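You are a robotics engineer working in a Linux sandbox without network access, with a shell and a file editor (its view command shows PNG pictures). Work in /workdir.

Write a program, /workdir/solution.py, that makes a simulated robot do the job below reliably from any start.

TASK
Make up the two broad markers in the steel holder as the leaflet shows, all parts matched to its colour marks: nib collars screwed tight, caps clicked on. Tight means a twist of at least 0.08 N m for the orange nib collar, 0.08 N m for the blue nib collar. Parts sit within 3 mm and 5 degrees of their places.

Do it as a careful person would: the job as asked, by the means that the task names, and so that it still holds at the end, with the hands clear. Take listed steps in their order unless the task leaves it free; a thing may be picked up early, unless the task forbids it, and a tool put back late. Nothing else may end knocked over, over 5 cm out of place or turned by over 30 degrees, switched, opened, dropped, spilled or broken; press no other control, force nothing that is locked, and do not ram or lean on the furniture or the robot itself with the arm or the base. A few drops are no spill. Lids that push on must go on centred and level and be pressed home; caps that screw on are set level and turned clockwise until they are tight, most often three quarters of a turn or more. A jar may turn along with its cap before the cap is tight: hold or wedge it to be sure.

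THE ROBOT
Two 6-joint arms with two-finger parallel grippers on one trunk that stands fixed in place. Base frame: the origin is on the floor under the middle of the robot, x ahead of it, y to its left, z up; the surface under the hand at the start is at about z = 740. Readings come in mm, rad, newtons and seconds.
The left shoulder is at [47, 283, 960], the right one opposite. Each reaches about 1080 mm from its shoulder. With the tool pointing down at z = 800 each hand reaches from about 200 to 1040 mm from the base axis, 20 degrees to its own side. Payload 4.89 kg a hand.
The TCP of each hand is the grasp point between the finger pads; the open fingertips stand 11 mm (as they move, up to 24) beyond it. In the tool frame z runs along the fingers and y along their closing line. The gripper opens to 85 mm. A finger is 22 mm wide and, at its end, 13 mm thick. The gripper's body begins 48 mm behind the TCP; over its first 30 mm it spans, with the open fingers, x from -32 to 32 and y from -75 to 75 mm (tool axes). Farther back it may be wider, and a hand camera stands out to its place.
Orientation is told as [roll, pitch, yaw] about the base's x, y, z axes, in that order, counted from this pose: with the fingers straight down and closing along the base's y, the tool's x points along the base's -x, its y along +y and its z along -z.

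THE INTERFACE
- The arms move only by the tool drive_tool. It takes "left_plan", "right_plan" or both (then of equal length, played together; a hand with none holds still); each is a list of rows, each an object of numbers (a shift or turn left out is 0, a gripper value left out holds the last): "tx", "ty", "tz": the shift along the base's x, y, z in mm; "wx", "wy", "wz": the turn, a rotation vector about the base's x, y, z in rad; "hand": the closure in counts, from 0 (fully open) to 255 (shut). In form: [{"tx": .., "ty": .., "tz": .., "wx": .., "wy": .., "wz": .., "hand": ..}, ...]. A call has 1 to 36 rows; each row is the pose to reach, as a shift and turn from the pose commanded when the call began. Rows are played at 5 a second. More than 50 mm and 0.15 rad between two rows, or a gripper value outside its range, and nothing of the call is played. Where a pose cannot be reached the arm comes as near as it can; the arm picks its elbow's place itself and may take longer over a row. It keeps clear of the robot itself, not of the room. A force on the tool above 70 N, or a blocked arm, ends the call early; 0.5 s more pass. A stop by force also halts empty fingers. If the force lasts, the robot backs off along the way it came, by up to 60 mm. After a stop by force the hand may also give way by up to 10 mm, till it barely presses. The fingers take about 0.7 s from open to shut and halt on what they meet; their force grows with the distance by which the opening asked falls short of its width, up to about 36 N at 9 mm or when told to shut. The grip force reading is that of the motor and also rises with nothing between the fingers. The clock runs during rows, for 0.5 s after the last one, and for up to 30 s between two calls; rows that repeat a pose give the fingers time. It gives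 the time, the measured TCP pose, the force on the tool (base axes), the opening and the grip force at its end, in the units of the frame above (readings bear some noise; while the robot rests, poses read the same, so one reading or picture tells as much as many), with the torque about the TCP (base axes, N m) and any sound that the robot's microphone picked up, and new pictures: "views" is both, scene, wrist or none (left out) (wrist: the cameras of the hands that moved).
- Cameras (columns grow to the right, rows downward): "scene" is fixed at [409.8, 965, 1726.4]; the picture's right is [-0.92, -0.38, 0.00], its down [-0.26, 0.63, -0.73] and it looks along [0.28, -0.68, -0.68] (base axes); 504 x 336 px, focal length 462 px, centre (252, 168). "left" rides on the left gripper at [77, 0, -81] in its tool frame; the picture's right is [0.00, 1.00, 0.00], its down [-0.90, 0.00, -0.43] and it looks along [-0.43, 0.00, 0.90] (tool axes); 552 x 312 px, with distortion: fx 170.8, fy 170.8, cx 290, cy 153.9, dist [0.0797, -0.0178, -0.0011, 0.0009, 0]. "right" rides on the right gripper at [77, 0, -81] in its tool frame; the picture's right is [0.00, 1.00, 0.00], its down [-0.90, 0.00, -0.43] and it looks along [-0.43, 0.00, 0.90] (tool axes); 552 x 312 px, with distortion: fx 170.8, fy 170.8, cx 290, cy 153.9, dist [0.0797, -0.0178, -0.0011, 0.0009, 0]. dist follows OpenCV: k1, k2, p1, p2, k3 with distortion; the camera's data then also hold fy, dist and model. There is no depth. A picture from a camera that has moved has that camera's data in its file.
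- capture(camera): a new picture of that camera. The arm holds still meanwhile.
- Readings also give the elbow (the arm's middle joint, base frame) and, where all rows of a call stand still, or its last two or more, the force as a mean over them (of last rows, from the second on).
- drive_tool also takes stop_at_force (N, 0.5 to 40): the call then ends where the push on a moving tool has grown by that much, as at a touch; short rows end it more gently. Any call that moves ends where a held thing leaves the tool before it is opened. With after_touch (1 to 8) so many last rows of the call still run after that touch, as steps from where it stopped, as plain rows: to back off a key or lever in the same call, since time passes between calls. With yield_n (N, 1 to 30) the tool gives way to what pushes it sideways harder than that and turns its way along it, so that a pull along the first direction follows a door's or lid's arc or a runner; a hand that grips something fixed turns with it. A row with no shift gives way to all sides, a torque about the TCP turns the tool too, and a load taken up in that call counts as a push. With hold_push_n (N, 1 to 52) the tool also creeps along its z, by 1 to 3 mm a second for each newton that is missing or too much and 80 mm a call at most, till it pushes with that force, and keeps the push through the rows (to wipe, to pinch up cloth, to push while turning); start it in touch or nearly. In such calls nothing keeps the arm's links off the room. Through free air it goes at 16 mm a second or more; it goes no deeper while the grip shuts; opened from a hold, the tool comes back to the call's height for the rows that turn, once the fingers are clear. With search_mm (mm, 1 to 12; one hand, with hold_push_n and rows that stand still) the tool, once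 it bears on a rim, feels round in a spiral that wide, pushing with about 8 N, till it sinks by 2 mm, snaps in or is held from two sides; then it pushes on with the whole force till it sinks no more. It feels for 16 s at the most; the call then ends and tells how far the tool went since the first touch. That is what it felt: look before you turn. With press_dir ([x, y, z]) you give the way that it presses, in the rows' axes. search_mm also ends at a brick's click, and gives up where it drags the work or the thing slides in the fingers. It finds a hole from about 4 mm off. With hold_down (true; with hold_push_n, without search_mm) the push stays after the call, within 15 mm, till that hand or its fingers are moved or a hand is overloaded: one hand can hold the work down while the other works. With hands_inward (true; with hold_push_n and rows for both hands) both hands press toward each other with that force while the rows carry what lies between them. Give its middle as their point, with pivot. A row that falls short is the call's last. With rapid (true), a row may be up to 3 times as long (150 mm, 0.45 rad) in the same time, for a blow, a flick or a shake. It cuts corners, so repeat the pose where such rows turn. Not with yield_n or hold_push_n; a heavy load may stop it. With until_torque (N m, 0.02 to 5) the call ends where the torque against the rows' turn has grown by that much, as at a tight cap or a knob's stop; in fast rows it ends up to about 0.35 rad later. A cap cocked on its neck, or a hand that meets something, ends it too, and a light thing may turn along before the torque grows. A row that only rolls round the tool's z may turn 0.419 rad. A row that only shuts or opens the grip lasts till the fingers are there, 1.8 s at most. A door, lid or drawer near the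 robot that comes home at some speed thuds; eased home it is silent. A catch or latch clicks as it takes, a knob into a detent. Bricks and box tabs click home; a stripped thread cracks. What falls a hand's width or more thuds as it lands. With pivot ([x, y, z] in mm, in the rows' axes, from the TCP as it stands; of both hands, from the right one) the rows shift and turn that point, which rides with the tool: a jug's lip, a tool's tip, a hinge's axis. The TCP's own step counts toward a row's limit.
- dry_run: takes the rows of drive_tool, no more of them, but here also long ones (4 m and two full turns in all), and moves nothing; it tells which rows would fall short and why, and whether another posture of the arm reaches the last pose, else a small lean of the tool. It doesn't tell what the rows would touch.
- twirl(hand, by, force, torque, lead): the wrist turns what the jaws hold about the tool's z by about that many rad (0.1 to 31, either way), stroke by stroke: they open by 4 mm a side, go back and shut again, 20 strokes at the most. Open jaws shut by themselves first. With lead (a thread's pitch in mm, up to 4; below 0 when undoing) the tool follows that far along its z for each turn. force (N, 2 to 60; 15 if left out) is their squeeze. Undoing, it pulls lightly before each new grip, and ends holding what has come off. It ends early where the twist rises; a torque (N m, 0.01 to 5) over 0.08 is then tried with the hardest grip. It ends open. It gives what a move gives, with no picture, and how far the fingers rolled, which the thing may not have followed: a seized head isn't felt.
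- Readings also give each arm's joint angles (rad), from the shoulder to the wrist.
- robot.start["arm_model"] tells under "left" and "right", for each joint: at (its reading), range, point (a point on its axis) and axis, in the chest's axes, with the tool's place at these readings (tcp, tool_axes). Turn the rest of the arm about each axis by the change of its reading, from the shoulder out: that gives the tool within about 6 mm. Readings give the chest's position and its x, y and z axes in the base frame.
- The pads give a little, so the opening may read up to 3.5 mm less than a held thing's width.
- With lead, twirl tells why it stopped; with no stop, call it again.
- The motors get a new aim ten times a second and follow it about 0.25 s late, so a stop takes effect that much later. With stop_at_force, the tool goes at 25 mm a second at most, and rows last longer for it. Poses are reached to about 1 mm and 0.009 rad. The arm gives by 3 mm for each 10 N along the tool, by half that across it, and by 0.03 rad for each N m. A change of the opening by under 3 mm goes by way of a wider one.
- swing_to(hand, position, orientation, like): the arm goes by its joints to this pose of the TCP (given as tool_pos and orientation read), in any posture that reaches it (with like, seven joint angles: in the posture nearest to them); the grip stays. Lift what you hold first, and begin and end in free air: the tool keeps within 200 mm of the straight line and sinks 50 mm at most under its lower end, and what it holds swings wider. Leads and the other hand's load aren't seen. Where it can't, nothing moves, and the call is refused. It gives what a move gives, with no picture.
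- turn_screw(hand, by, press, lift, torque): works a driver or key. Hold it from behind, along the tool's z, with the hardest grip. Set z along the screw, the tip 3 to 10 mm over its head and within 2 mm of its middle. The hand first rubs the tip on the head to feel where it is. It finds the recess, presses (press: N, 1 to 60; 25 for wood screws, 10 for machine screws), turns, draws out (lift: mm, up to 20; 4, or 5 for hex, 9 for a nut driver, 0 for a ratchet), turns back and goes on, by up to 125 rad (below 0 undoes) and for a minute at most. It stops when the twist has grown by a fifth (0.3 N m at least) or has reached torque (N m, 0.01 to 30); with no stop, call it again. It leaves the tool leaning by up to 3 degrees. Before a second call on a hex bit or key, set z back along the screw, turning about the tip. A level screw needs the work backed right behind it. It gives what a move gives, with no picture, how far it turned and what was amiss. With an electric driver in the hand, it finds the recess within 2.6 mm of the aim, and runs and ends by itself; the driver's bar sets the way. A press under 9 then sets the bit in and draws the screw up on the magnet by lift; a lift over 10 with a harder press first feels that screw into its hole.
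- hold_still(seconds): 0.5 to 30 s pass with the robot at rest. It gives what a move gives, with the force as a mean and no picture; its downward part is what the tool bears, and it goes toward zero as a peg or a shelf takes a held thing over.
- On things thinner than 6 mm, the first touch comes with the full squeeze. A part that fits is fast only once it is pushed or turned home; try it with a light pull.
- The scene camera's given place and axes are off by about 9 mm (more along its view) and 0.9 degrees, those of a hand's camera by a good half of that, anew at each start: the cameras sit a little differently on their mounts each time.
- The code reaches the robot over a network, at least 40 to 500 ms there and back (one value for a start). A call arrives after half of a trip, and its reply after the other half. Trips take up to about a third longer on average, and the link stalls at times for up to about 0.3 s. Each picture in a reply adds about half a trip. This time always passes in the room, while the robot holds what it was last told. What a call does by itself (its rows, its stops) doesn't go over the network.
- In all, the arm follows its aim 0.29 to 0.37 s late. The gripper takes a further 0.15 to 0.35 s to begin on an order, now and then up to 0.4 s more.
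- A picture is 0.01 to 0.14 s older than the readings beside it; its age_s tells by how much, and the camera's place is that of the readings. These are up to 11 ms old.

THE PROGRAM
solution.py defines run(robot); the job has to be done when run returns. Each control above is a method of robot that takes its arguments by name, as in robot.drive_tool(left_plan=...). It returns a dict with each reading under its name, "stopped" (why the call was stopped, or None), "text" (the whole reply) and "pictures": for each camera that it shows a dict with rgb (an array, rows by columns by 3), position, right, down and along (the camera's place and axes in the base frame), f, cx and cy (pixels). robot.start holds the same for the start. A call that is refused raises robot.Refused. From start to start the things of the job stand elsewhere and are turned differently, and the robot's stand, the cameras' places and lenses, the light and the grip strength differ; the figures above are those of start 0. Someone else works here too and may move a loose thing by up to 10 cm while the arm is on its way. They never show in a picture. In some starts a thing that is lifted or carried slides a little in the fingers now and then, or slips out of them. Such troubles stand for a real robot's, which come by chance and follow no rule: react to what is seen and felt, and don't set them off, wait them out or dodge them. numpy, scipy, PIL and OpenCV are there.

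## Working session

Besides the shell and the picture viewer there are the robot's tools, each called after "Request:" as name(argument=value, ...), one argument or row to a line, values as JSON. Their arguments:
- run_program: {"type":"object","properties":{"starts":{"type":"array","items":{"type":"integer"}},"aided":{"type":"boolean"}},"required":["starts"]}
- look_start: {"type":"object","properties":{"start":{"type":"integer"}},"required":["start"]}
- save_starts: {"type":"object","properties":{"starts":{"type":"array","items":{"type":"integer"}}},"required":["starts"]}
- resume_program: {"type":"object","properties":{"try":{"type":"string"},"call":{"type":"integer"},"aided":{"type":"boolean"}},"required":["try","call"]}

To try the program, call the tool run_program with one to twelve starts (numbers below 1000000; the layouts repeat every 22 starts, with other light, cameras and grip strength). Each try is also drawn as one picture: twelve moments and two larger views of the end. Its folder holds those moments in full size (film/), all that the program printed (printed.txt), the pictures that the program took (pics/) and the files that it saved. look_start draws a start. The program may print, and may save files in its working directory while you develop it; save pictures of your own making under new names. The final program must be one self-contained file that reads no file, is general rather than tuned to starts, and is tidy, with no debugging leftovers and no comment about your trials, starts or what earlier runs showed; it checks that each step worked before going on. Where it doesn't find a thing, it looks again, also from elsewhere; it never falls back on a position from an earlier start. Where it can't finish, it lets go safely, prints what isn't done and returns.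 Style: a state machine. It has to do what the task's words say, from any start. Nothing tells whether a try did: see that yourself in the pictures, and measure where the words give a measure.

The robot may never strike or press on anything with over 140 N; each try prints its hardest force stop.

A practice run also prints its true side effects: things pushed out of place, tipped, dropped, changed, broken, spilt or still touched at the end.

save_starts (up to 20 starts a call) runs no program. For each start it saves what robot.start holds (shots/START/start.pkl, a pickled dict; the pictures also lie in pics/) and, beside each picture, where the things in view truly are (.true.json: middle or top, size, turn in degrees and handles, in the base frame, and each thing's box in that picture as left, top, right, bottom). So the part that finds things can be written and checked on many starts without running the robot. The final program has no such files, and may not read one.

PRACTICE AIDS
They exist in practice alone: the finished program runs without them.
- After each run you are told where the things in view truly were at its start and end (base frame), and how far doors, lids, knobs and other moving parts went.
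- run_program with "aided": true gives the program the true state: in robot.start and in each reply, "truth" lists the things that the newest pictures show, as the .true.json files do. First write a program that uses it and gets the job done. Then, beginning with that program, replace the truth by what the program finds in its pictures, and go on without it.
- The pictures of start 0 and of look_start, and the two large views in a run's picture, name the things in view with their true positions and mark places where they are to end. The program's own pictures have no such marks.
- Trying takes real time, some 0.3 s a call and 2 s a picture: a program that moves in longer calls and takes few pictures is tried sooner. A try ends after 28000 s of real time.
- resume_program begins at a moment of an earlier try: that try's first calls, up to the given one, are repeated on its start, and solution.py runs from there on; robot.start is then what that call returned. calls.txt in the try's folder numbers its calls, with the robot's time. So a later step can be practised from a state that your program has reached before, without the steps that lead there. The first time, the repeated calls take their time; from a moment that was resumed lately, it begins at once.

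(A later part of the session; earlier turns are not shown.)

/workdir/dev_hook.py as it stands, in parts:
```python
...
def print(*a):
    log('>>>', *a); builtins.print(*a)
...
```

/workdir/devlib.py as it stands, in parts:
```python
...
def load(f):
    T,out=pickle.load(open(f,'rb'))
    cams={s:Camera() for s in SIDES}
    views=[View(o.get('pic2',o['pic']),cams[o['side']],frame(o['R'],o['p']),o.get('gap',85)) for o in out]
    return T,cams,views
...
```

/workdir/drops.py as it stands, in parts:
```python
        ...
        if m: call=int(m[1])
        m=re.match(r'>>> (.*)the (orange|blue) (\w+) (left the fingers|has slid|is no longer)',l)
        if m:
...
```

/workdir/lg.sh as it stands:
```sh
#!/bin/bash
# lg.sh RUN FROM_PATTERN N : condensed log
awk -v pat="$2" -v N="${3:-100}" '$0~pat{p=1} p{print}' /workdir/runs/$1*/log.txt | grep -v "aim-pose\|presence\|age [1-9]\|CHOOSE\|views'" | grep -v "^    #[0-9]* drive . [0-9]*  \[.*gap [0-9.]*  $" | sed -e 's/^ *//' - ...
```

Request:
run_program(
  starts=[54,55,56,57,58,59,60,61],
  aided=true,
)

```text
start 54: the program ran to its end; ended at 277 s after 100 calls; force stops 0; side effects: none; picture: runs/022_start54/film.png
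truly, at the start (base frame, mm): orange marker barrel middle [654.0, 171.0, 793.0], turned -75.0 degrees; orange ink cartridge middle [841.0, -57.0, 798.0], turned -90.0 degrees; blue marker barrel middle [825.0, 267.0, 785.0], turned -175.0 degrees; blue ink cartridge middle [841.0, 7.0, 798.0], turned -90.0 degrees; orange nib collar middle [877.0, 6.0, 775.0], turned -174.0 degrees; orange broad marker cap middle [823.0, 60.0, 766.0], turned 78.0 degrees; blue nib collar middle [761.0, -313.0, 767.0], turned 112.0 degrees; blue broad marker cap middle [618.0, -6.0, 762.0], turned -128.0 degrees; steel marker holder middle [726.0, -25.0, 766.0], turned -90.0 degrees; marker project board middle [766.0, -25.0, 757.0], turned -90.0 degrees
truly, at the end (base frame, mm): orange marker barrel middle [726.0, 15.0, 801.0], turned -90.0 degrees; orange ink cartridge middle [816.0, 9.0, 796.0], turned -88.0 degrees; blue marker barrel middle [726.0, -65.0, 801.0], turned 90.0 degrees; blue ink cartridge middle [841.0, 7.0, 798.0], turned -90.0 degrees; orange nib collar middle [877.0, 6.0, 775.0], turned -174.0 degrees; orange broad marker cap middle [823.0, 60.0, 766.0], turned 78.0 degrees; blue nib collar middle [761.0, -313.0, 767.0], turned 112.0 degrees; blue broad marker cap middle [618.0, -6.0, 762.0], turned -128.0 degrees; steel marker holder middle [726.0, -25.0, 766.0], turned -90.0 degrees; marker project board middle [766.0, -25.0, 757.0], turned -90.0 degrees; broad marker leaflet middle [1140.0, 27.0, 873.0], turned -92.0 degrees
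transfer: injected drop
locate: the right arm finds no free way
locate: the right arm finds no free way
locate: the right arm finds no free way
locate: the right arm finds no free way
locate: the right arm finds no free way
locate: the right arm finds no free way
locate: the right arm finds no free way
locate: the right arm finds no free way
locate: the right arm finds no free way
locate: the right arm finds no free way
locate: the right arm finds no free way
the orange cartridge is nowhere to be seen
finish: the right arm finds no free way
not done: orange cartridge, blue cartridge, orange collar, blue collar, orange cap, blue cap
clock 277 calls 100 pics 29 cpu 193

start 55: the program ran to its end; ended at 1229 s after 367 calls; force stops 0; side effects: none; picture: runs/022_start55/film.png
truly, at the start (base frame, mm): orange marker barrel middle [929.0, 147.0, 785.0], turned 9.0 degrees; orange ink cartridge middle [841.0, -7.0, 798.0], turned -90.0 degrees; blue marker barrel middle [640.0, 107.0, 793.0], turned -107.0 degrees; blue ink cartridge middle [841.0, 57.0, 798.0], turned -90.0 degrees; orange nib collar middle [805.0, 247.0, 775.0], turned 6.0 degrees; orange broad marker cap middle [889.0, 13.0, 766.0], turned 179.0 degrees; blue nib collar middle [784.0, -110.0, 775.0], turned -115.0 degrees; blue broad marker cap middle [854.0, -160.0, 766.0], turned 158.0 degrees; steel marker holder middle [726.0, 25.0, 766.0], turned -90.0 degrees; marker project board middle [766.0, 25.0, 757.0], turned -90.0 degrees
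truly, at the end (base frame, mm): orange marker barrel middle [703.0, 17.0, 801.0], turned 0.0 degrees; blue marker barrel middle [704.0, -63.0, 801.0], turned -180.0 degrees; orange nib collar middle [703.0, 17.0, 863.0], turned -45.0 degrees; orange broad marker cap middle [704.0, 308.0, 758.0], turned -149.0 degrees; blue nib collar middle [704.0, -63.0, 867.0], turned 101.0 degrees; blue broad marker cap middle [832.0, -212.0, 766.0], turned 158.0 degrees
transfer: injected drop
transfer: injected drop
the orange cartridge is no longer where it was
approach: the planned grip no longer suits the blue cartridge
the blue cartridge has slid in the fingers
transfer: injected drop
inspect: the blue collar is not in its seat
the orange collar is no longer where it was
the orange cap is no longer where it was
the blue cap is no longer where it was
locate: the left arm was stopped: stopped in row 4 (left hand): the held thing left the tool; the commanded pose is now the measured one
the blue cap is no longer where it was
drag: there is no way to get at the blue collar
the blue collar is nowhere to be seen
not done: blue collar, orange cap, blue cap
clock 1229 calls 367 pics 95 cpu 368

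start 56: the program ran to its end; ended at 1029 s after 240 calls; force stops 0; side effects: none; picture: runs/022_start56/film.png
truly, at the start (base frame, mm): orange marker barrel middle [766.0, 217.0, 793.0], turned 11.0 degrees; orange ink cartridge middle [841.0, 43.0, 798.0], turned -90.0 degrees; blue marker barrel middle [771.0, 282.0, 793.0], turned 17.0 degrees; blue ink cartridge middle [841.0, 107.0, 798.0], turned -90.0 degrees; orange nib collar middle [718.0, 394.0, 767.0], turned 23.0 degrees; orange broad marker cap middle [667.0, 52.0, 766.0], turned 87.0 degrees; blue nib collar middle [789.0, 37.0, 775.0], turned -178.0 degrees; blue broad marker cap middle [801.0, 115.0, 766.0], turned -87.0 degrees; steel marker holder middle [726.0, 75.0, 766.0], turned -90.0 degrees; marker project board middle [766.0, 75.0, 757.0], turned -90.0 degrees
truly, at the end (base frame, mm): orange marker barrel middle [727.0, 114.0, 801.0], turned 90.0 degrees; orange ink cartridge middle [726.0, 114.0, 808.0], turned 11.0 degrees; blue marker barrel middle [727.0, 35.0, 801.0], turned -90.0 degrees; blue ink cartridge middle [791.0, 73.0, 754.0], turned -37.0 degrees; orange nib collar middle [718.0, 394.0, 767.0], turned 23.0 degrees; orange broad marker cap middle [667.0, 52.0, 766.0], turned 87.0 degrees; blue nib collar middle [790.0, 36.0, 775.0], turned -178.0 degrees; blue broad marker cap middle [791.0, 108.0, 766.0], turned -85.0 degrees
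the blue barrel has slid in the fingers
lower: the blue barrel stopped 30 mm too high
lower: the blue barrel stopped 29 mm too high
transfer: injected drop
transfer: injected drop
transfer: injected drop
the blue cartridge is no longer where it was
drag: there is no way to get at the blue cartridge
drag: there is no way to get at the blue cartridge
drag: there is no way to get at the blue cartridge
drag: there is no way to get at the blue cartridge
drag: there is no way to get at the blue cartridge
drag: there is no way to get at the blue cartridge
not done: blue cartridge, orange collar, blue collar, orange cap, blue cap
clock 1029 calls 240 pics 68 cpu 659

start 57: the program ran to its end; ended at 1357 s after 417 calls; force stops 0; side effects: none; picture: runs/022_start57/film.png
truly, at the start (base frame, mm): orange marker barrel middle [879.0, -283.0, 756.0], turned 179.0 degrees; orange ink cartridge middle [891.0, -7.0, 798.0], turned -90.0 degrees; blue marker barrel middle [715.0, 205.0, 793.0], turned -64.0 degrees; blue ink cartridge middle [891.0, 57.0, 798.0], turned -90.0 degrees; orange nib collar middle [917.0, 116.0, 775.0], turned -102.0 degrees; orange broad marker cap middle [973.0, -15.0, 758.0], turned 42.0 degrees; blue nib collar middle [866.0, -86.0, 775.0], turned -78.0 degrees; blue broad marker cap middle [915.0, 278.0, 755.0], turned 3.0 degrees; steel marker holder middle [776.0, 25.0, 766.0], turned -90.0 degrees
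truly, at the end (base frame, mm): orange marker barrel middle [776.0, 65.0, 801.0], turned -91.0 degrees; blue marker barrel middle [775.0, -15.0, 801.0], turned 178.0 degrees; orange nib collar middle [770.0, 55.0, 867.0], turned -136.0 degrees; orange broad marker cap middle [973.0, -15.0, 758.0], turned 42.0 degrees; blue nib collar middle [775.0, -15.0, 863.0], turned -92.0 degrees; blue broad marker cap middle [915.0, 278.0, 755.0], turned 3.0 degrees
transfer: injected drop
transfer: injected drop
inspect: the orange collar is not in its seat
approach: the orange collar does not fit the close picture
drag: there is no way to get at the orange collar
the orange collar is no longer where it was
the orange collar is no longer where it was
the orange collar is no longer where it was
drag: there is no way to get at the orange collar
the orange collar is no longer where it was
the orange collar is nowhere to be seen
not done: orange collar, orange cap, blue cap
clock 1357 calls 417 pics 113 cpu 372

start 58: the program ran to its end; ended at 767 s after 226 calls; force stops 0; side effects: none; picture: runs/022_start58/film.png
truly, at the start (base frame, mm): orange marker barrel middle [610.0, -100.0, 785.0], turned -126.0 degrees; orange ink cartridge middle [841.0, -57.0, 798.0], turned -90.0 degrees; blue marker barrel middle [830.0, 82.0, 793.0], turned 76.0 degrees; blue ink cartridge middle [841.0, 7.0, 798.0], turned -90.0 degrees; orange nib collar middle [660.0, 182.0, 775.0], turned -92.0 degrees; orange broad marker cap middle [761.0, -178.0, 766.0], turned -74.0 degrees; blue nib collar middle [932.0, 48.0, 767.0], turned 77.0 degrees; blue broad marker cap middle [772.0, 114.0, 766.0], turned 113.0 degrees; steel marker holder middle [726.0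, -25.0, 766.0], turned -90.0 degrees; marker project board middle [766.0, -25.0, 757.0], turned -90.0 degrees
truly, at the end (base frame, mm): orange marker barrel middle [726.0, 15.0, 801.0], turned -91.0 degrees; orange ink cartridge middle [726.0, 15.0, 808.0], turned -87.0 degrees; blue marker barrel middle [725.0, -65.0, 801.0], turned -2.0 degrees; orange nib collar middle [791.0, -99.0, 762.0], turned 30.0 degrees; orange broad marker cap middle [761.0, -178.0, 766.0], turned -74.0 degrees; blue nib collar middle [725.0, -65.0, 863.0], turned 89.0 degrees; blue broad marker cap middle [772.0, 114.0, 766.0], turned 113.0 degrees; marker project board middle [766.0, -25.0, 757.0], turned -90.0 degrees; steel marker holder middle [726.0, -25.0, 766.0], turned -91.0 degrees; broad marker leaflet middle [1113.0, 56.0, 873.0], turned -103.0 degrees
transfer: injected drop
transfer: injected drop
transfer: injected drop
transfer: the right arm finds no free way
transfer: the right arm finds no free way
transfer: the right arm finds no free way
transfer: the right arm finds no free way
transfer: the right arm finds no free way
transfer: the right arm finds no free way
transfer: the right arm finds no free way
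transfer: the right arm finds no free way
transfer: the right arm finds no free way
transfer: the right arm finds no free way
transfer: the right arm finds no free way
transfer: the right arm finds no free way
give_up: the right arm finds no free way
finish: the right arm finds no free way
not done: orange collar, orange cap, blue cap
clock 766 calls 226 pics 58 cpu 153

start 59: the program ran to its end; ended at 1422 s after 377 calls; force stops 0; side effects: none; picture: runs/022_start59/film.png
truly, at the start (base frame, mm): orange marker barrel middle [798.0, 38.0, 793.0], turned -109.0 degrees; orange ink cartridge middle [841.0, 43.0, 798.0], turned -90.0 degrees; blue marker barrel middle [675.0, 248.0, 793.0], turned -108.0 degrees; blue ink cartridge middle [841.0, 107.0, 798.0], turned -90.0 degrees; orange nib collar middle [609.0, 122.0, 767.0], turned 103.0 degrees; orange broad marker cap middle [795.0, -37.0, 766.0], turned -80.0 degrees; blue nib collar middle [724.0, -60.0, 775.0], turned -28.0 degrees; blue broad marker cap middle [725.0, 366.0, 758.0], turned 70.0 degrees; steel marker holder middle [726.0, 75.0, 766.0], turned -90.0 degrees; marker project board middle [766.0, 75.0, 757.0], turned -90.0 degrees
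truly, at the end (base frame, mm): orange marker barrel middle [713.0, 132.0, 801.0], turned -90.0 degrees; blue marker barrel middle [713.0, 52.0, 801.0], turned 180.0 degrees; orange nib collar middle [713.0, 132.0, 868.0], turned 14.0 degrees; orange broad marker cap middle [770.0, 42.0, 763.0], turned -85.0 degrees; blue nib collar middle [713.0, 52.0, 863.0], turned 4.0 degrees; blue broad marker cap middle [725.0, 366.0, 758.0], turned 70.0 degrees
the orange barrel has slid in the fingers
transfer: injected drop
transfer: injected drop
inspect: the orange collar is not in its seat
drag: there is no way to get at the orange collar
approach: the orange cap does not fit the close picture
drag: there is no way to get at the orange collar
inspect: the orange collar is not in its seat
transfer: injected drop
drag: there is no way to get at the orange collar
the orange cap is no longer where it was
drag: there is no way to get at the orange collar
the orange cap is no longer where it was
drag: there is no way to get at the orange collar
not done: orange collar, orange cap, blue cap
clock 1422 calls 377 pics 113 cpu 635

start 60: the program ran to its end; ended at 504 s after 152 calls; force stops 0; side effects: none; picture: runs/022_start60/film.png
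truly, at the start (base frame, mm): orange marker barrel middle [655.0, -197.0, 793.0], turned -2.0 degrees; orange ink cartridge middle [841.0, -7.0, 798.0], turned -90.0 degrees; blue marker barrel middle [942.0, 49.0, 756.0], turned 128.0 degrees; blue ink cartridge middle [841.0, 57.0, 798.0], turned -90.0 degrees; orange nib collar middle [723.0, 237.0, 775.0], turned 5.0 degrees; orange broad marker cap middle [653.0, 174.0, 766.0], turned 121.0 degrees; blue nib collar middle [612.0, 111.0, 767.0], turned 7.0 degrees; blue broad marker cap middle [852.0, 114.0, 766.0], turned 149.0 degrees; steel marker holder middle [726.0, 25.0, 766.0], turned -90.0 degrees; marker project board middle [766.0, 25.0, 757.0], turned -90.0 degrees
truly, at the end (base frame, mm): orange marker barrel middle [726.0, 65.0, 801.0], turned 0.0 degrees; orange ink cartridge middle [803.0, 28.0, 772.0], turned -76.0 degrees; blue marker barrel middle [726.0, -15.0, 801.0], turned 0.0 degrees; blue ink cartridge middle [811.0, 121.0, 755.0], turned -174.0 degrees; orange nib collar middle [723.0, 237.0, 775.0], turned 5.0 degrees; orange broad marker cap middle [653.0, 174.0, 766.0], turned 121.0 degrees; blue nib collar middle [612.0, 111.0, 767.0], turned 7.0 degrees; blue broad marker cap middle [782.0, 50.0, 763.0], turned 92.0 degrees; steel marker holder middle [726.0, 25.0, 766.0], turned -90.0 degrees; marker project board middle [766.0, 25.0, 757.0], turned -90.0 degrees; broad marker leaflet middle [1086.0, 116.0, 873.0], turned -93.0 degrees
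the orange barrel has slid in the fingers
transfer: injected drop
transfer: injected drop
transfer: the left arm was stopped: out of reach
approach: the left arm finds no free way
approach: the left arm finds no free way
approach: the left arm finds no free way
approach: the left arm finds no free way
approach: the left arm finds no free way
approach: the left arm finds no free way
approach: the left arm finds no free way
approach: the left arm finds no free way
approach: the left arm finds no free way
approach: the left arm finds no free way
approach: the left arm finds no free way
finish: the left arm finds no free way
not done: orange cartridge, blue cartridge, orange collar, blue collar, orange cap, blue cap
clock 504 calls 152 pics 40 cpu 736

start 61: the program ran to its end; ended at 1069 s after 353 calls; force stops 0; side effects: none; picture: runs/022_start61/film.png
truly, at the start (base frame, mm): orange marker barrel middle [973.0, 239.0, 785.0], turned 22.0 degrees; orange ink cartridge middle [891.0, 93.0, 798.0], turned -90.0 degrees; blue marker barrel middle [708.0, 211.0, 793.0], turned -13.0 degrees; blue ink cartridge middle [891.0, 157.0, 798.0], turned -90.0 degrees; orange nib collar middle [939.0, 301.0, 775.0], turned 105.0 degrees; orange broad marker cap middle [690.0, 144.0, 766.0], turned 29.0 degrees; blue nib collar middle [660.0, -17.0, 767.0], turned 93.0 degrees; blue broad marker cap middle [822.0, -80.0, 766.0], turned 116.0 degrees; steel marker holder middle [776.0, 125.0, 766.0], turned -90.0 degrees
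truly, at the end (base frame, mm): orange marker barrel middle [775.0, 165.0, 801.0], turned 89.0 degrees; blue marker barrel middle [775.0, 86.0, 801.0], turned 0.0 degrees; orange nib collar middle [775.0, 165.0, 863.0], turned 120.0 degrees; orange broad marker cap middle [775.0, 165.0, 879.0], turned 74.0 degrees; blue nib collar middle [775.0, 86.0, 863.0], turned 98.0 degrees; blue broad marker cap middle [775.0, 86.0, 879.0], turned 136.0 degrees
transfer: injected drop
transfer: injected drop
transfer: injected drop
inspect: the orange collar is not in its seat
drag: there is no way to get at the orange collar
both markers are made up
clock 1069 calls 353 pics 92 cpu 220
```

```bash
cd /workdir; for s in 55 57 59 61; do echo "== $s"; ./lg.sh 022_start$s 'INJECT neck' 16 | grep -v "best_fit"; done
```

```text
== 55
!!! INJECT neck
offset [0.8 2.2 0. ]
[687s cpu 168] LOWER blue collar
#230 drive r 6 {'stop_a': 4} [722.  -12.9 890.4] f [-0.5 -0.1  0.6] gap 29.6  
#234 drive r 14 {'stop_a': 4} [722.8 -13.5 876.2] f [0.1 0.3 0.3] gap 29.6  9 (right: touch 
#235 drive r 7 {'stop_a': 4} [722.8 -13.6 876.2] f [-0.5  0.1  0.6] gap 29.6  3 (right: touch 
= blue collar b-t [ 0.2 -0.2 -0. ] tilt 0/0 age 0
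[699s cpu 168] RELEASE blue collar
= blue collar b-t [ 1.2 -6.2  6. ] tilt 0/21 age 0
[700s cpu 168] INSPECT blue collar
.fit_in_seat 0.19 over -4.7 at [722.1 -14.3 831.6]
.fit_in_seat 0.20 over 9.1 at [722.1 -14.1 845.3]
== 57
!!! INJECT neck
offset [-2.5 -1.2  0. ]
[582s cpu 115] LOWER orange collar
#212 drive l 6 {'stop_a': 4} [769.9  63.2 889. ] f [ 0.3  0.9 -0.6] gap 29.6  
#216 drive l 14 {'stop_a': 4} [768.6  62.7 876.5] f [-0.3 -0.3  1.1] gap 29.6  10 (left: touch 
#217 drive l 8 {'stop_a': 4} [768.8  62.8 876.4] f [-0.2 -0.4  1.2] gap 29.6  3 (left: touch 
= orange collar b-t [-0.2  0.5 -0.1] tilt 0/0 age 0
[599s cpu 115] RELEASE orange collar
= orange collar b-t [6.8 2.5 5.9] tilt 0/24 age 0
[600s cpu 115] INSPECT orange collar
.fit_in_seat 0.14 over 8.0 at [775.6  64.  843.8]
.fit_in_seat 0.11 over 11.1 at [775.8  64.2 846.9]
== 59
!!! INJECT neck
offset [-1.3 -1.8  0. ]
[494s cpu 112] LOWER orange collar
#172 drive l 6 {'stop_a': 4} [723.  114.9 884.8] f [-0.1  0.6 -0.1] gap 29.5  
#173 drive l 14 {'stop_a': 4} [722.9 114.9 870.5] f [-0.3 -0.2  0.5] gap 29.5  9 (left: touch 
#174 drive l 7 {'stop_a': 4} [723.  114.9 870.5] f [0.1 0.6 1. ] gap 29.5  3 (left: touch 
= orange collar b-t [0.7 0.4 0.1] tilt 0/0 age 0
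[504s cpu 112] RELEASE orange collar
= orange collar b-t [5.7 5.4 6.1] tilt 0/22 age 0
[506s cpu 112] INSPECT orange collar
.fit_in_seat 0.06 over 0.1 at [724.7 117.4 836.3]
.fit_in_seat 0.10 over 10.7 at [724.3 117.3 847. ]
== 61
!!! INJECT neck
offset [1.9 1.9 0. ]
[585s cpu 135] LOWER orange collar
#212 drive l 6 {'stop_a': 4} [778.  166.5 889.7] f [ 1.1  0.  -0.4] gap 29.4  
#214 drive l 14 {'stop_a': 4} [778.2 168.4 875.8] f [ 0.1  0.3 -0.2] gap 29.4  8 (left: touch 
#215 drive l 8 {'stop_a': 4} [778.2 168.2 875.8] f [-0.1 -0.3  0.7] gap 29.4  3 (left: touch 
= orange collar b-t [0.2 0.  0. ] tilt 0/0 age 0
[594s cpu 136] RELEASE orange collar
= orange collar b-t [-5.8 -4.   6. ] tilt 0/23 age 0
[596s cpu 136] INSPECT orange collar
.fit_in_seat 0.12 over 11.6 at [776.3 165.9 847.4]
.fit_in_seat 0.12 over 11.7 at [776.  166.  847.5]
```

```bash
cd /workdir; for s in 54 58 60; do echo "== $s"; grep -B12 -m1 "no free way\|out of reach" runs/022_start$s/log.txt | cut -c1-200| grep -v "belief\|aim-pose"; done; python3 - <<'EOF'
import pickle,numpy as np
np.set_printoptions(precision=2,suppress=True,linewidth=200)
for s in (54,58,60):
    rec=[r for r in pickle.load(open(f'/workdir/runs/022_start{s}/rec.pkl','rb')) if not isinstance(r,str)]
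    for r in rec[-1:]:
        print(s,[(np.array(r[k+'_joint angles']),np.array(r[k+'_tool_pos']),np.array(r[k+'_orientation'])) for k in('left','right')])
    for r in rec:
        if 'out of reach' in r['text']: print(r['text'][:600])
print(rec[0]['arm_model']['left']['range'])
EOF
```

```text
== 54
    #100 drive r 1  [ 816.6    8.2 1019.5] f [-0.6  0.9 -0.6] gap 26.7  
[277s cpu 60] CHOOSE orange cartridge
[277s cpu 60] LOCATE orange cartridge
>>> locate: the right arm finds no free way
== 58
      .refine orange cap 0.98 [ 760.9 -178.4  766.7]
[737s cpu 134] GRASP orange collar
    #222 drive r 3  [799.4 -75.6 848. ] f [-0.7  0.6 -0.3] gap 44.9  
    #223 drive r 14 {'stop_a': 5} [799.6 -75.4 784.5] f [ 0.   0.3 -0.1] gap 44.9  
    #224 drive r 1  [799.2 -75.6 784.9] f [ 0.1  1.1 -0.1] gap 30.2  
[746s cpu 134] TRANSFER orange collar
>>> transfer: the right arm finds no free way
== 60
[480s cpu 162] GRASP blue cap
    #146 drive l 8 {'stop_a': 5} [851.4 116.4 786.2] f [ 0.1  1.1 -0.2] gap 44.1  
    #147 drive l 1  [851.4 116.3 786.2] f [ 0.7 -0.8 -0.2] gap 29.8  
   !!! INJECT drop other
    #148 drive l 6  [851.5 116.4 834.1] f [-0.5 -0.9 -0.6] gap 29.8  
    #149 drive l 29  [774.9  15.7 861.8] f [ 1.4  0.6 -0.2] gap 29.8  
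    #150 drive l 3  [775.1  15.7 871.1] f [-0.1  0.2 -0.3] gap 29.8  
    #151 drive l 1  [775.1  15.7 871.1] f [-0.1 -1.   0.8] gap 45.0  
    #152 drive l 5  [773.8  16.9 907.3] f [ 0.  -0.2 -0.8] gap 45.0 left hand out of reach, approached as far as the arm can: row 3 (row 3: joint 3 at its end (1 is at the shoulder); short by 8.0 mm a
54 [(array([-0.4 , -0.06,  0.  ,  1.98,  1.92,  1.57, -0.4 ]), array([ 519. ,  469.6, 1009.8]), array([ 0.,  0., -0.])), (array([ 0.36,  1.16,  0.  ,  0.07,  1.23,  1.58, -0.41]), array([ 816.6,    8.2, 1019.5]), array([-0.01,  0.  ,  0.77]))]
58 [(array([-0.4 , -0.06,  0.  ,  1.97,  1.91,  1.57, -0.4 ]), array([ 520.7,  470.3, 1011.7]), array([ 0., -0.,  0.])), (array([ 0.4 ,  1.32,  0.  ,  0.36,  1.31,  2.02, -0.47]), array([799.2, -75.6, 784.4]), array([-0.23,  0.53,  0.89]))]
60 [(array([ 0.4 ,  1.31,  0.  ,  0.02,  1.02,  1.73, -1.99]), array([773.8,  16.9, 907.3]), array([-0.34,  0.02, -2.42])), (array([-0.4 , -0.06,  0.  ,  1.98,  1.92,  1.57, -0.4 ]), array([ 520.4, -469.2, 1009.8]), array([ 0.01, -0.  , -0.  ]))]
clock: 503.9
left_tool_pos: [773.8, 16.9, 907.3]
left_orientation: [-0.344, 0.016, -2.418]
left_force: [0.0, -0.2, -0.8]
left_moment: [0.0, 0.01, 0.0]
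left_finger_gap: 45.0
left_gripper_force: 0.0
left_joint angles: [0.398, 1.307, 0.0, 0.019, 1.021, 1.731, -1.991]
left_elbow: [438.0, 255.9, 1073.0]
left hand out of reach, approached as far as the arm can: row 3 (row 3: joint 3 at its end (1 is at the shoulder); short by 8.0 mm and 0.0 rad)
right_tool_pos: [520.4, -469.2, 1009.8]
right_orientation: [0.005, -0.004, -0.003]
right_force: [-0.4, 0.2, -0.2]
right_moment: [0.01, -0.02, -0.03]
right_f
[[-2.96706, 2.96706], [-1.65806, 1.95477], [0.0, 0.0], [0.03491, 2.86234], [-1.15192, 4.76475], [-2.96706, 2.96706], [-3.05433, 3.05433]]
```

```bash
cd /workdir; ./lg.sh 022_start55 'not in its seat' 75 | grep -v "best_fit\|^= \(orange\|blue\) \(barrel\|cartridge\|cap\)"
```

```text
>>> inspect: the blue collar is not in its seat
[720s cpu 171] RECOVER blue collar
[720s cpu 171] LOCATE blue collar
= orange collar b-t [0.7 0.4 0.3] tilt 0/0 age 0
[728s cpu 171] LOCATE blue collar
= orange collar b-t [0.7 0.4 0.3] tilt 0/0 age 0
[733s cpu 171] LOCATE blue collar
.find_part blue collar views 2 None
= orange collar b-t [0.7 0.4 0.3] tilt 0/0 age 0
[745s cpu 172] LOCATE blue collar
.find_part blue collar views 3 (array([721.3, -20.2, 777.7]), array([-0.9, -0.1,  0.4]))
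= orange collar b-t [0.7 0.4 0.3] tilt 0/0 age 0
= blue collar b-t [ -0.7 -13.2 -89.3] tilt 68/20 age 0
.adopt left cost 2.2 take[lean 15 az -179 yaw 1 z 780] leave[lean 15 az -180 yaw 0 z 868] SEAT
[745s cpu 176] APPROACH orange collar
.refine orange collar 0.85 [799.4  60.4 775.2]
>>> the orange collar is no longer where it was
[758s cpu 177] LOCATE orange collar
= blue collar b-t [ -1.7  -5.2 -90.3] tilt 68/0 age 0
[764s cpu 177] LOCATE orange collar
.find_part orange collar views 2 (array([814.5, 132.6, 775.2]), array([0., 0., 1.]))
= orange collar b-t [-0.5  0.6  0.2] tilt 0/0 age 0
= blue collar b-t [ -1.7  -5.2 -90.3] tilt 68/0 age 0
.adopt left cost 1.5 take[lean 0 az 0 yaw -12 z 778] leave[lean 0 az 0 yaw 0 z 866] SEAT
[764s cpu 179] APPROACH orange collar
.refine orange collar 0.87 [814.8 132.6 775.2]
.refine orange collar 0.89 [814.7 132.7 775.2]
= orange collar b-t [-0.3  0.7  0.2] tilt 0/0 age 0
[772s cpu 179] GRASP orange collar
#265 drive l 13 {'stop_a': 5} [814.  132.  776.2] f [ 0.7 -0.2 -0.3] gap 43.6  
= orange collar b-t [-0.3 -0.3  0.2] tilt 0/0 age 0
[779s cpu 179] TRANSFER orange collar
.see_grip 0.79 middle [-0.1  0.8  2.3] pitch -0.0
.see_grip 0.79 middle [-0.1  0.8  2.3] pitch -0.0
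.update_grip 0.1 grip [-0.1  0.8  2.2]
.track_holder True [722.9  24.5 784.2   0.5]
.track_barrel True [722.9  65.  757. ]
= orange collar b-t [-0.4  0.1 -0.3] tilt 0/0 age 0
```

```bash
cd /workdir; ./lg.sh 022_start59 'not in its seat' 150 | grep -v "best_fit\|^= \(orange\|blue\) \(barrel\|cartridge\|cap\)\|^= blue collar" | head -70
```

```text
>>> inspect: the orange collar is not in its seat
[526s cpu 115] RECOVER orange collar
[526s cpu 115] LOCATE orange collar
[533s cpu 115] LOCATE orange collar
[538s cpu 115] LOCATE orange collar
.find_part orange collar views 2 None
[547s cpu 116] LOCATE orange collar
.find_part orange collar views 3 (array([714.6, 111. , 765.2]), array([-0.6, -0.1,  0.8]))
= orange collar b-t [  -3.4    1.  -101.8] tilt 36/22 age 0
.adopt left cost 1.5 take[lean 0 az 0 yaw -32 z 778] leave[lean 0 az 0 yaw 0 z 866] SEAT
[547s cpu 121] APPROACH blue collar
.refine blue collar 0.80 [723.5 -58.3 775.2]
.refine blue collar 0.81 [723.4 -58.1 775.2]
.refine orange cap 0.96 [794.1 -35.2 766.7]
[560s cpu 122] GRASP blue collar
#196 drive l 13 {'stop_a': 5} [723.9 -58.9 778. ] f [-0.2 -0.1 -0.2] gap 44.1  
[567s cpu 122] TRANSFER blue collar
.see_grip 0.79 middle [0.3 0.7 3.6] pitch -0.2
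.see_grip 0.79 middle [0.3 0.7 3.6] pitch -0.2
.update_grip 0.7 grip [0.3 0.7 2.9]
.track_holder True [724.6  77.8 784.2   0.5]
.track_barrel True [725.1  37.5 757. ]
[575s cpu 124] LOWER blue collar
#202 drive l 6 {'stop_a': 4} [726.5  36.8 890.3] f [-0.1  1.  -0.4] gap 29.7  
#205 drive l 14 {'stop_a': 4} [725.4  36.6 870.9] f [1.1 0.6 0.1] gap 29.7  11 (left: touch 
[585s cpu 124] RELEASE blue collar
[586s cpu 124] INSPECT blue collar
.fit_in_seat 0.67 over 4.9 at [725.1  37.3 841.2]
[597s cpu 125] SCREW blue collar
#214 drive l 13 {'stop_a': 5} [724.3  36.6 870.6] f [ 0.3 -0.3  0.4] gap 44.0  
#217 twirl l 0 {'by': 15.055183433458902, 'force': 20, 'torque': 0.18, 'lead': 3.0} [725.1  37.2 867.8] f [-0.7  0.4  0.2] gap 45.2 fingers rolled: 12.514 | strokes: 7 | stopped: the twist a
[672s cpu 125] INSPECT blue collar
.fit_in_seat 0.64 over 0.3 at [724.3  37.5 836.5]
.adopt none
[683s cpu 133] MAKE_ROOM orange collar
= orange collar b-t [  -3.4    0.  -101.8] tilt 36/21 age 0
[683s cpu 139] DRAG orange collar
.refine orange collar 0.69 [715.4 110.6 765. ]
.adopt none
.plan_drag none
>>> drag: there is no way to get at the orange collar
[709s cpu 207] RECOVER orange collar
[709s cpu 207] LOCATE orange collar
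[752s cpu 208] LOCATE orange collar
[758s cpu 208] LOCATE orange collar
.find_part orange collar views 2 None
[768s cpu 210] LOCATE orange collar
.find_part orange collar views 3 None
.fit_in_seat 0.32 over 12.7 at [723.9 115.8 848.9]
[781s cpu 217] LOCATE orange collar
.find_part orange collar views 4 None
[792s cpu 224] LOCATE orange collar
.find_part orange collar views 5 (array([796.2, -43.5, 760.6]), array([ 0.2, -0.2,  1. ]))
= orange collar b-t [  72.2 -153.5 -107.4] tilt 17/0 age 0
.adopt none
[792s cpu 245] MAKE_ROOM orange collar
.adopt right cost 1.8 take[lean 0 az 0 yaw 128 z 786] leave[lean 0 az 0 yaw 0 z 778] rest [ 697. -207.  740.] ax [0. 0. 1.]
[792s cpu 266] APPROACH orange cap
.refine orange cap 0.41 [793.1 -38.  766.7]
>>> approach: the orange cap does not fit the close picture
[835s cpu 267] RECOVER orange cap
[835s cpu 267] LOCATE orange cap
```

```bash
cd /workdir; grep -n "GRASP blue barrel" runs/022_start56/log.txt; ./lg.sh 022_start56 'GRASP blue barrel' 75 | grep -v "best_fit"; grep -h "DRAG\|plan_drag" runs/022*/log.txt | grep -v none | cut -c1-150 | grep plan_drag
```

```text
119:[179s cpu 41] GRASP blue barrel
229:[321s cpu 65] GRASP blue barrel
[179s cpu 41] GRASP blue barrel
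#61 drive l 10 {'stop_a': 5} [772.2 281.7 828.6] f [-0.6  0.3 -0.3] gap 45.5  
= blue barrel b-t [0.7 0.9 0.9] tilt 0/0 age 0
[185s cpu 41] TRANSFER blue barrel
.see_grip 0.15 middle [ 0.4  1.4 34. ] pitch -0.0
.see_grip 0.22 middle [ 0.5  1.3 60.7] pitch -0.0
.see_grip 0.39 middle [ 8.9  1.8 58.8] pitch -11.4
.see_grip 0.45 middle [13.2  1.6 64.8] pitch -25.5
.update_grip 31.6 grip [ 8.9  1.8 58.8]
>>> the blue barrel has slid in the fingers
.adopt left cost 0.2 take[lean 0 az 0 yaw -90 z 891] leave[lean 11 az -0 yaw -0 z 861] SEAT
.track_holder True [726.8  74.9 784.9  -0.3]
= blue barrel b-t [ 3.2 -7.9  0.6] tilt 11/25 age 0
[205s cpu 51] LOWER blue barrel
#70 drive l 6 {'stop_a': 4} [724.   32.8 893.5] f [ 0.5 -0.4 -1.2] gap 18.3  
#72 drive l 17 {'stop_a': 4} [723.9  32.8 892.4] f [ 1.1 -0.5  1.1] gap 18.3  3 (left: touch 
#73 drive l 5 {'hold_p': 10, 'search': 4} [724.7  32.8 891.3] f [-0.1  0.4  7.7] gap 18.3 the left went: [0.8, 0.1, -0.9] 
#76 drive l 16 {'stop_a': 4} [724.4  32.7 891.6] f [-0.1 -0.3  0.9] gap 18.3  3 (left: touch 
= blue barrel b-t [3.6 2.9 2.3] tilt 0/8 age 0
>>> lower: the blue barrel stopped 30 mm too high
[252s cpu 53] RECOVER blue barrel
= blue barrel b-t [3.6 2.9 2.3] tilt 0/8 age 0
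[252s cpu 53] TRANSFER blue barrel
.see_grip 0.43 middle [ 8.8  2.4 58.1] pitch -11.4
.see_grip 0.44 middle [ 9.8  2.4 63.2] pitch -11.4
.see_grip 0.49 middle [13.   2.3 62.2] pitch -15.3
.see_grip 0.49 middle [12.   2.3 62.4] pitch -13.9
.update_grip 0.7 grip [ 8.9  2.4 58.8]
.track_holder True [726.5  75.  784.9  -0.4]
= blue barrel b-t [4.3 3.5 2.1] tilt 0/8 age 0
[257s cpu 58] LOWER blue barrel
#81 drive l 6 {'stop_a': 4} [724.3  32.7 893.9] f [ 0.  -1.   0.6] gap 18.3  
#85 drive l 17 {'stop_a': 4} [723.8  31.7 891.7] f [-0.9  0.6  0.1] gap 18.3  3 (left: touch 
#86 drive l 5 {'hold_p': 10, 'search': 4} [722.   29.6 890.3] f [ 1.  -0.8  7.3] gap 18.3 the left went: [-1.7, -2.1, -1.2] 
#88 drive l 16 {'stop_a': 4} [722.3  30.4 890.5] f [ 0.2 -0.6  0.3] gap 18.3  3 (left: touch 
= blue barrel b-t [0.2 3.3 2.1] tilt 0/1 age 0
>>> lower: the blue barrel stopped 29 mm too high
[291s cpu 58] RECOVER blue barrel
.adopt left cost 0.2 take[lean 11 az -1 yaw -1 z 890] leave[lean 11 az 0 yaw 0 z 853] rest [848. 239. 749.] ax [0. 0. 1.]
= blue barrel b-t [0.2 3.3 2.1] tilt 0/1 age 0
[291s cpu 59] TRANSFER blue barrel
.see_grip 0.49 middle [ 8.8  2.5 58.4] pitch -11.4
.see_grip 0.49 middle [ 8.8  2.5 58.4] pitch -11.4
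.see_grip 0.47 middle [ 7.7  2.6 58.3] pitch -10.1
.see_grip 0.47 middle [ 9.5  2.5 59.8] pitch -12.2
.update_grip 0.4 grip [ 8.9  2.5 58.8]
= blue barrel b-t [-0.4  3.2  1.7] tilt 0/1 age 0
[301s cpu 63] LOWER blue barrel
#93 drive l 6 {'stop_a': 4} [845.  236.8 856.8] f [-0.4 -1.1 -0.1] gap 18.3  
#94 drive l 5 {'stop_a': 4} [844.8 236.7 854.7] f [0.9 0.4 0.3] gap 18.3  5 (left: touch 
= blue barrel b-t [-0.3  3.5  2.4] tilt 0/1 age 0
[310s cpu 64] RELEASE blue barrel
= blue barrel b-t [1.7 4.5 0.9] tilt 0/0 age 0
.adopt left cost 0.5 take[lean 0 az 0 yaw -0 z 826] leave[lean 0 az 0 yaw -90 z 834] SEAT
[312s cpu 64] APPROACH blue barrel
.refine blue barrel 0.89 [846.9 235.5 793.9]
.refine blue barrel 0.91 [846.7 235.6 793.9]
.refine blue cartridge 0.94 [841.4 106.7 798.4]
= blue barrel b-t [0.7 0.6 0.9] tilt 0/0 age 0
[321s cpu 65] GRASP blue barrel
#101 drive l 10 {'stop_a': 5} [846.6 235.9 825.9] f [ 0.  -0.3  1. ] gap 45.8  
= blue barrel b-t [ 0.7 -0.4  0.9] tilt 0/0 age 0
[328s cpu 65] TRANSFER blue barrel
.see_grip 0.84 middle [ 0.3  0.1 32.6] pitch -0.2
.update_grip 0.5 grip [ 0.3  0.1 32.1]
.track_holder True [726.5  74.9 784.9  -0.4]
      .plan_drag left tool [849.2  74.6 804.1] z [0.0, 0.0, -1.0] shift [ -3.2 -89.9   0. ]
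```

```bash
cd /workdir; f=$(grep -l "plan_drag left" runs/022*/log.txt); echo $f; grep -B8 -A22 "plan_drag left" $f | grep -v "belief-truth\|aim-pose" | cut -c1-200; sed -i 's/(left the fingers|has slid|is no longer)/(left the fingers|has slid|is no longer)/' drops.py; for s in 54 55 56 57 58 59 60 61; do echo == $s; grep -A400 "injected drop" runs/022_start$s/log.txt | grep "injected\|find_part\|adopt\|MAKE_ROOM\|DRAG\|RELEASE" | cut -c1-170 | sed 's/array//g; s/^ *//' | head -14; done
```

```text
runs/022_start61/log.txt
[204s cpu 65] DRAG orange barrel
    #76 drive l 18  [832.   36.5 867.2] f [ 0.4 -1.1 -0.3] gap 46.3  
    #77 drive l 8  [848.6  33.2 857.2] f [ 0.1  0.2 -0.3] gap 46.3  
    #78 drive l 1 {'views': 'wrist'} [848.7  33.2 857.3] f [ 0.5 -0.4  0.1] gap 46.3  pic 27
      .refine orange barrel 0.92 [849.6  86.6 763.9]
      .adopt none
      .plan_drag left tool [849.2  74.6 804.1] z [0.0, 0.0, -1.0] shift [ -3.2 -89.9   0. ]
    #79 drive l 21  [848.6  75.4 814.2] f [0.1 0.5 0.1] gap 0.0  
    #80 drive l 1  [849.3  75.1 814.1] f [ 0.2 -0.6 -0.4] gap 0.0  
    #81 drive l 5 {'stop_a': 3} [850.2  73.6 803.7] f [-0.9  0.4  0.3] gap 0.0 stopped in row 5 (left hand): touch 
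    #82 drive l 21 {'hold_p': 4} [846.8 -16.1 803.7] f [-0.2  2.   4.9] gap 0.0  
    #83 drive l 3  [846.1 -14.8 804. ] f [-0.7  0.5  0.4] gap 0.0  
[262s cpu 77] LOCATE orange barrel
    #84 drive l 10  [846.1 -16.  890.1] f [0.1 0.3 0.6] gap 0.0  
    #85 drive l 6  [816.8  -4.5 927.8] f [0.5 0.3 0.5] gap 0.0  
    #86 drive l 1 {'views': 'wrist'} [816.8  -4.6 927.7] f [ 0.3 -0.5 -0.4] gap 0.0  pic 28
      .presence orange collar 0.69
[268s cpu 77] LOCATE orange barrel
    #87 drive l 2  [817.7  -5.  929.8] f [ 0.  -0.1 -0.2] gap 0.0  
    #88 drive l 19  [ 521.5  468.3 1009.6] f [0.2 0.  0.9] gap 0.0  
== 54
>>> transfer: injected drop
== 55
>>> transfer: injected drop
.find_part orange cartridge views 2 (([782. ,  47. , 795.7]), ([0., 0., 1.]))
.adopt left cost 1.0 take[lean 0 az 0 yaw -19 z 851] leave[lean 0 az 0 yaw -30 z 877] SEAT
>>> transfer: injected drop
.find_part orange cartridge views 2 (([807.8,  89.8, 754.9]), ([-0.1,  1. ,  0. ]))
.find_part blue cartridge views 2 (([777. ,  10.1, 754.9]), ([-0.9, -0.5,  0. ]))
.adopt left cost 8.5 take[lean 0 az 0 yaw -84 z 775] leave[lean 90 az -120 yaw 60 z 864] SEAT
[405s cpu 93] RELEASE orange cartridge
.adopt left cost 20.7 take[lean 0 az 0 yaw -153 z 775] leave[lean 0 az 0 yaw -0 z 767] rest [643. 310. 747.] ax [1. 0. 0.]
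.adopt left cost 20.3 take[lean 9 az -160 yaw -160 z 800] leave[lean 0 az 0 yaw -0 z 767] rest [643. 310. 747.] ax [1. 0. 0.]
.adopt left cost 14.3 take[lean 0 az 0 yaw -0 z 785] leave[lean 0 az 0 yaw -0 z 775] rest [658. 325. 747.] ax [1. 0. 0.]
[526s cpu 151] RELEASE blue cartridge
.adopt left cost 9.0 take[lean 15 az 180 yaw -0 z 770] leave[lean 75 az -30 yaw -30 z 870] SEAT
[588s cpu 157] RELEASE blue cartridge
== 56
>>> transfer: injected drop
.find_part orange cartridge views 2 (([759.9, 183.9, 755.6]), ([-0.7,  0.7,  0. ]))
.adopt left cost 1.0 take[lean 0 az 0 yaw -13 z 851] leave[lean 0 az 0 yaw -15 z 877] SEAT
>>> transfer: injected drop
.find_part blue cartridge views 2 (([787.1,  69.5, 776.4]), ([ 0.8,  0.5, -0.4]))
.adopt left cost 8.0 take[lean 0 az 0 yaw -45 z 776] leave[lean 90 az -105 yaw 75 z 865] SEAT
[536s cpu 115] RELEASE orange cartridge
.adopt none
[552s cpu 125] MAKE_ROOM blue cartridge
.adopt none
.adopt left cost 5.0 take[lean 0 az 0 yaw -51 z 803] leave[lean 0 az 0 yaw 0 z 803] rest [832. 239. 749.] ax [0. 0. 1.]
>>> transfer: injected drop
.find_part blue cap views 2 (([791.6, 108.4, 767.4]), ([0., 0., 1.]))
.find_part blue cartridge views 2 (([791.2,  72.6, 755.6]), ([0.6, 0.8, 0. ]))
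== 57
>>> transfer: injected drop
.find_part orange cartridge views 2 (([852.5,  -4. , 795.4]), ([0., 0., 1.]))
.adopt left cost 1.4 take[lean 15 az -24 yaw -24 z 853] leave[lean 15 az -15 yaw -15 z 879] SEAT
>>> transfer: injected drop
.find_part blue cartridge views 2 (([833.1,  27.8, 779.5]), ([ 0.9, -0.1, -0.4]))
.adopt right cost 1.4 take[lean 15 az 48 yaw 48 z 851] leave[lean 15 az 30 yaw 30 z 879] SEAT
[418s cpu 87] RELEASE orange cartridge
.adopt left cost 20.6 take[lean 1 az 0 yaw -3 z 802] leave[lean 30 az -0 yaw 0 z 769] rest [683. 311. 746.] ax [1. 0. 0.]
[482s cpu 100] RELEASE blue cartridge
.adopt left cost 8.8 take[lean 15 az 180 yaw -0 z 769] leave[lean 75 az -15 yaw -15 z 870] SEAT
[531s cpu 105] RELEASE blue cartridge
.adopt left cost 2.2 take[lean 15 az 34 yaw 34 z 779] leave[lean 15 az -0 yaw -0 z 867] SEAT
[599s cpu 115] RELEASE orange collar
.find_part orange collar views 2 None
== 58
>>> transfer: injected drop
.find_part orange cartridge views 2 (([789.3,  31.6, 795.7]), ([0., 0., 1.]))
.adopt left cost 1.4 take[lean 15 az -22 yaw -22 z 854] leave[lean 15 az -30 yaw -30 z 880] SEAT
>>> transfer: injected drop
.find_part blue cartridge views 2 (([790.2, -69.5, 795.7]), ([0., 0., 1.]))
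.adopt right cost 1.0 take[lean 0 az 0 yaw 21 z 849] leave[lean 0 az 0 yaw 30 z 877] SEAT
[398s cpu 88] RELEASE orange cartridge
.adopt right cost 1.1 take[lean 0 az 0 yaw 17 z 851] leave[lean 0 az 0 yaw 15 z 879] SEAT
[478s cpu 106] RELEASE blue cartridge
.adopt left cost 1.5 take[lean 0 az 0 yaw -3 z 778] leave[lean 0 az 0 yaw 0 z 866] SEAT
>>> transfer: injected drop
.find_part orange collar views 2 (([793. , -95.7, 761.5]), ([-0.5, -0.8, -0.4]))
.adopt left cost 2.2 take[lean 15 az -15 yaw -15 z 772] leave[lean 15 az 0 yaw 0 z 868] SEAT
[608s cpu 120] RELEASE blue collar
== 59
>>> transfer: injected drop
.find_part orange cartridge views 2 (([802.6, 125.7, 797.7]), ([0., 0., 1.]))
.adopt left cost 1.1 take[lean 0 az 0 yaw -31 z 853] leave[lean 0 az 0 yaw -15 z 879] SEAT
>>> transfer: injected drop
.find_part blue cartridge views 2 (([789.5, 101.9, 795.7]), ([0., 0., 1.]))
.adopt left cost 1.3 take[lean 0 az 0 yaw 65 z 851] leave[lean 0 az 0 yaw -15 z 877] SEAT
[394s cpu 88] RELEASE orange cartridge
.adopt left cost 1.1 take[lean 0 az 0 yaw -18 z 851] leave[lean 0 az 0 yaw -15 z 879] SEAT
[456s cpu 106] RELEASE blue cartridge
.adopt left cost 1.5 take[lean 0 az 0 yaw -2 z 770] leave[lean 0 az 0 yaw 0 z 866] SEAT
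[504s cpu 112] RELEASE orange collar
.find_part orange collar views 2 None
.find_part orange collar views 3 (([714.6, 111. , 765.2]), ([-0.6, -0.1,  0.8]))
.adopt left cost 1.5 take[lean 0 az 0 yaw -32 z 778] leave[lean 0 az 0 yaw 0 z 866] SEAT
== 60
>>> transfer: injected drop
.find_part orange cartridge views 2 (([803.1,  29.2, 774.1]), ([-0.9,  0. , -0.4]))
.adopt left cost 1.1 take[lean 0 az 0 yaw -18 z 853] leave[lean 0 az 0 yaw -30 z 879] SEAT
>>> transfer: injected drop
.find_part blue cartridge views 2 (([784.6,  62.7, 782.9]), ([ 0.8, -0. , -0.6]))
.adopt none
.adopt none
[437s cpu 130] MAKE_ROOM blue cartridge
.adopt none
.adopt left cost 0.9 take[lean 15 az -84 yaw -84 z 786] leave[lean 15 az -45 yaw -45 z 778] rest [ 696. -260.  740.] ax [0. 0. 1.]
.adopt none
.adopt none
[504s cpu 189] MAKE_ROOM blue cartridge
.adopt none
== 61
>>> transfer: injected drop
.find_part orange barrel views 2 (([849.4,  86.7, 763.9]), ([-0., -1.,  0.]))
.adopt left cost 0.2 take[lean 0 az 0 yaw -13 z 827] leave[lean 0 az 0 yaw -0 z 835] SEAT
[193s cpu 39] RELEASE blue barrel
.adopt none
[204s cpu 57] MAKE_ROOM orange barrel
[204s cpu 65] DRAG orange barrel
.adopt none
.find_part orange barrel views 2 (([847.2,   6.9, 763.8]), ([-0., -1.,  0.]))
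.adopt right cost 3.7 take[lean 30 az 88 yaw -92 z 781] leave[lean 60 az -0 yaw -0 z 828] SEAT
[342s cpu 84] RELEASE orange barrel
.adopt left cost 1.4 take[lean 15 az 4 yaw 4 z 853] leave[lean 15 az -15 yaw -15 z 879] SEAT
>>> transfer: injected drop
.find_part orange cartridge views 2 (([841.5,  68. , 795.3]), ([0., 0., 1.]))
```

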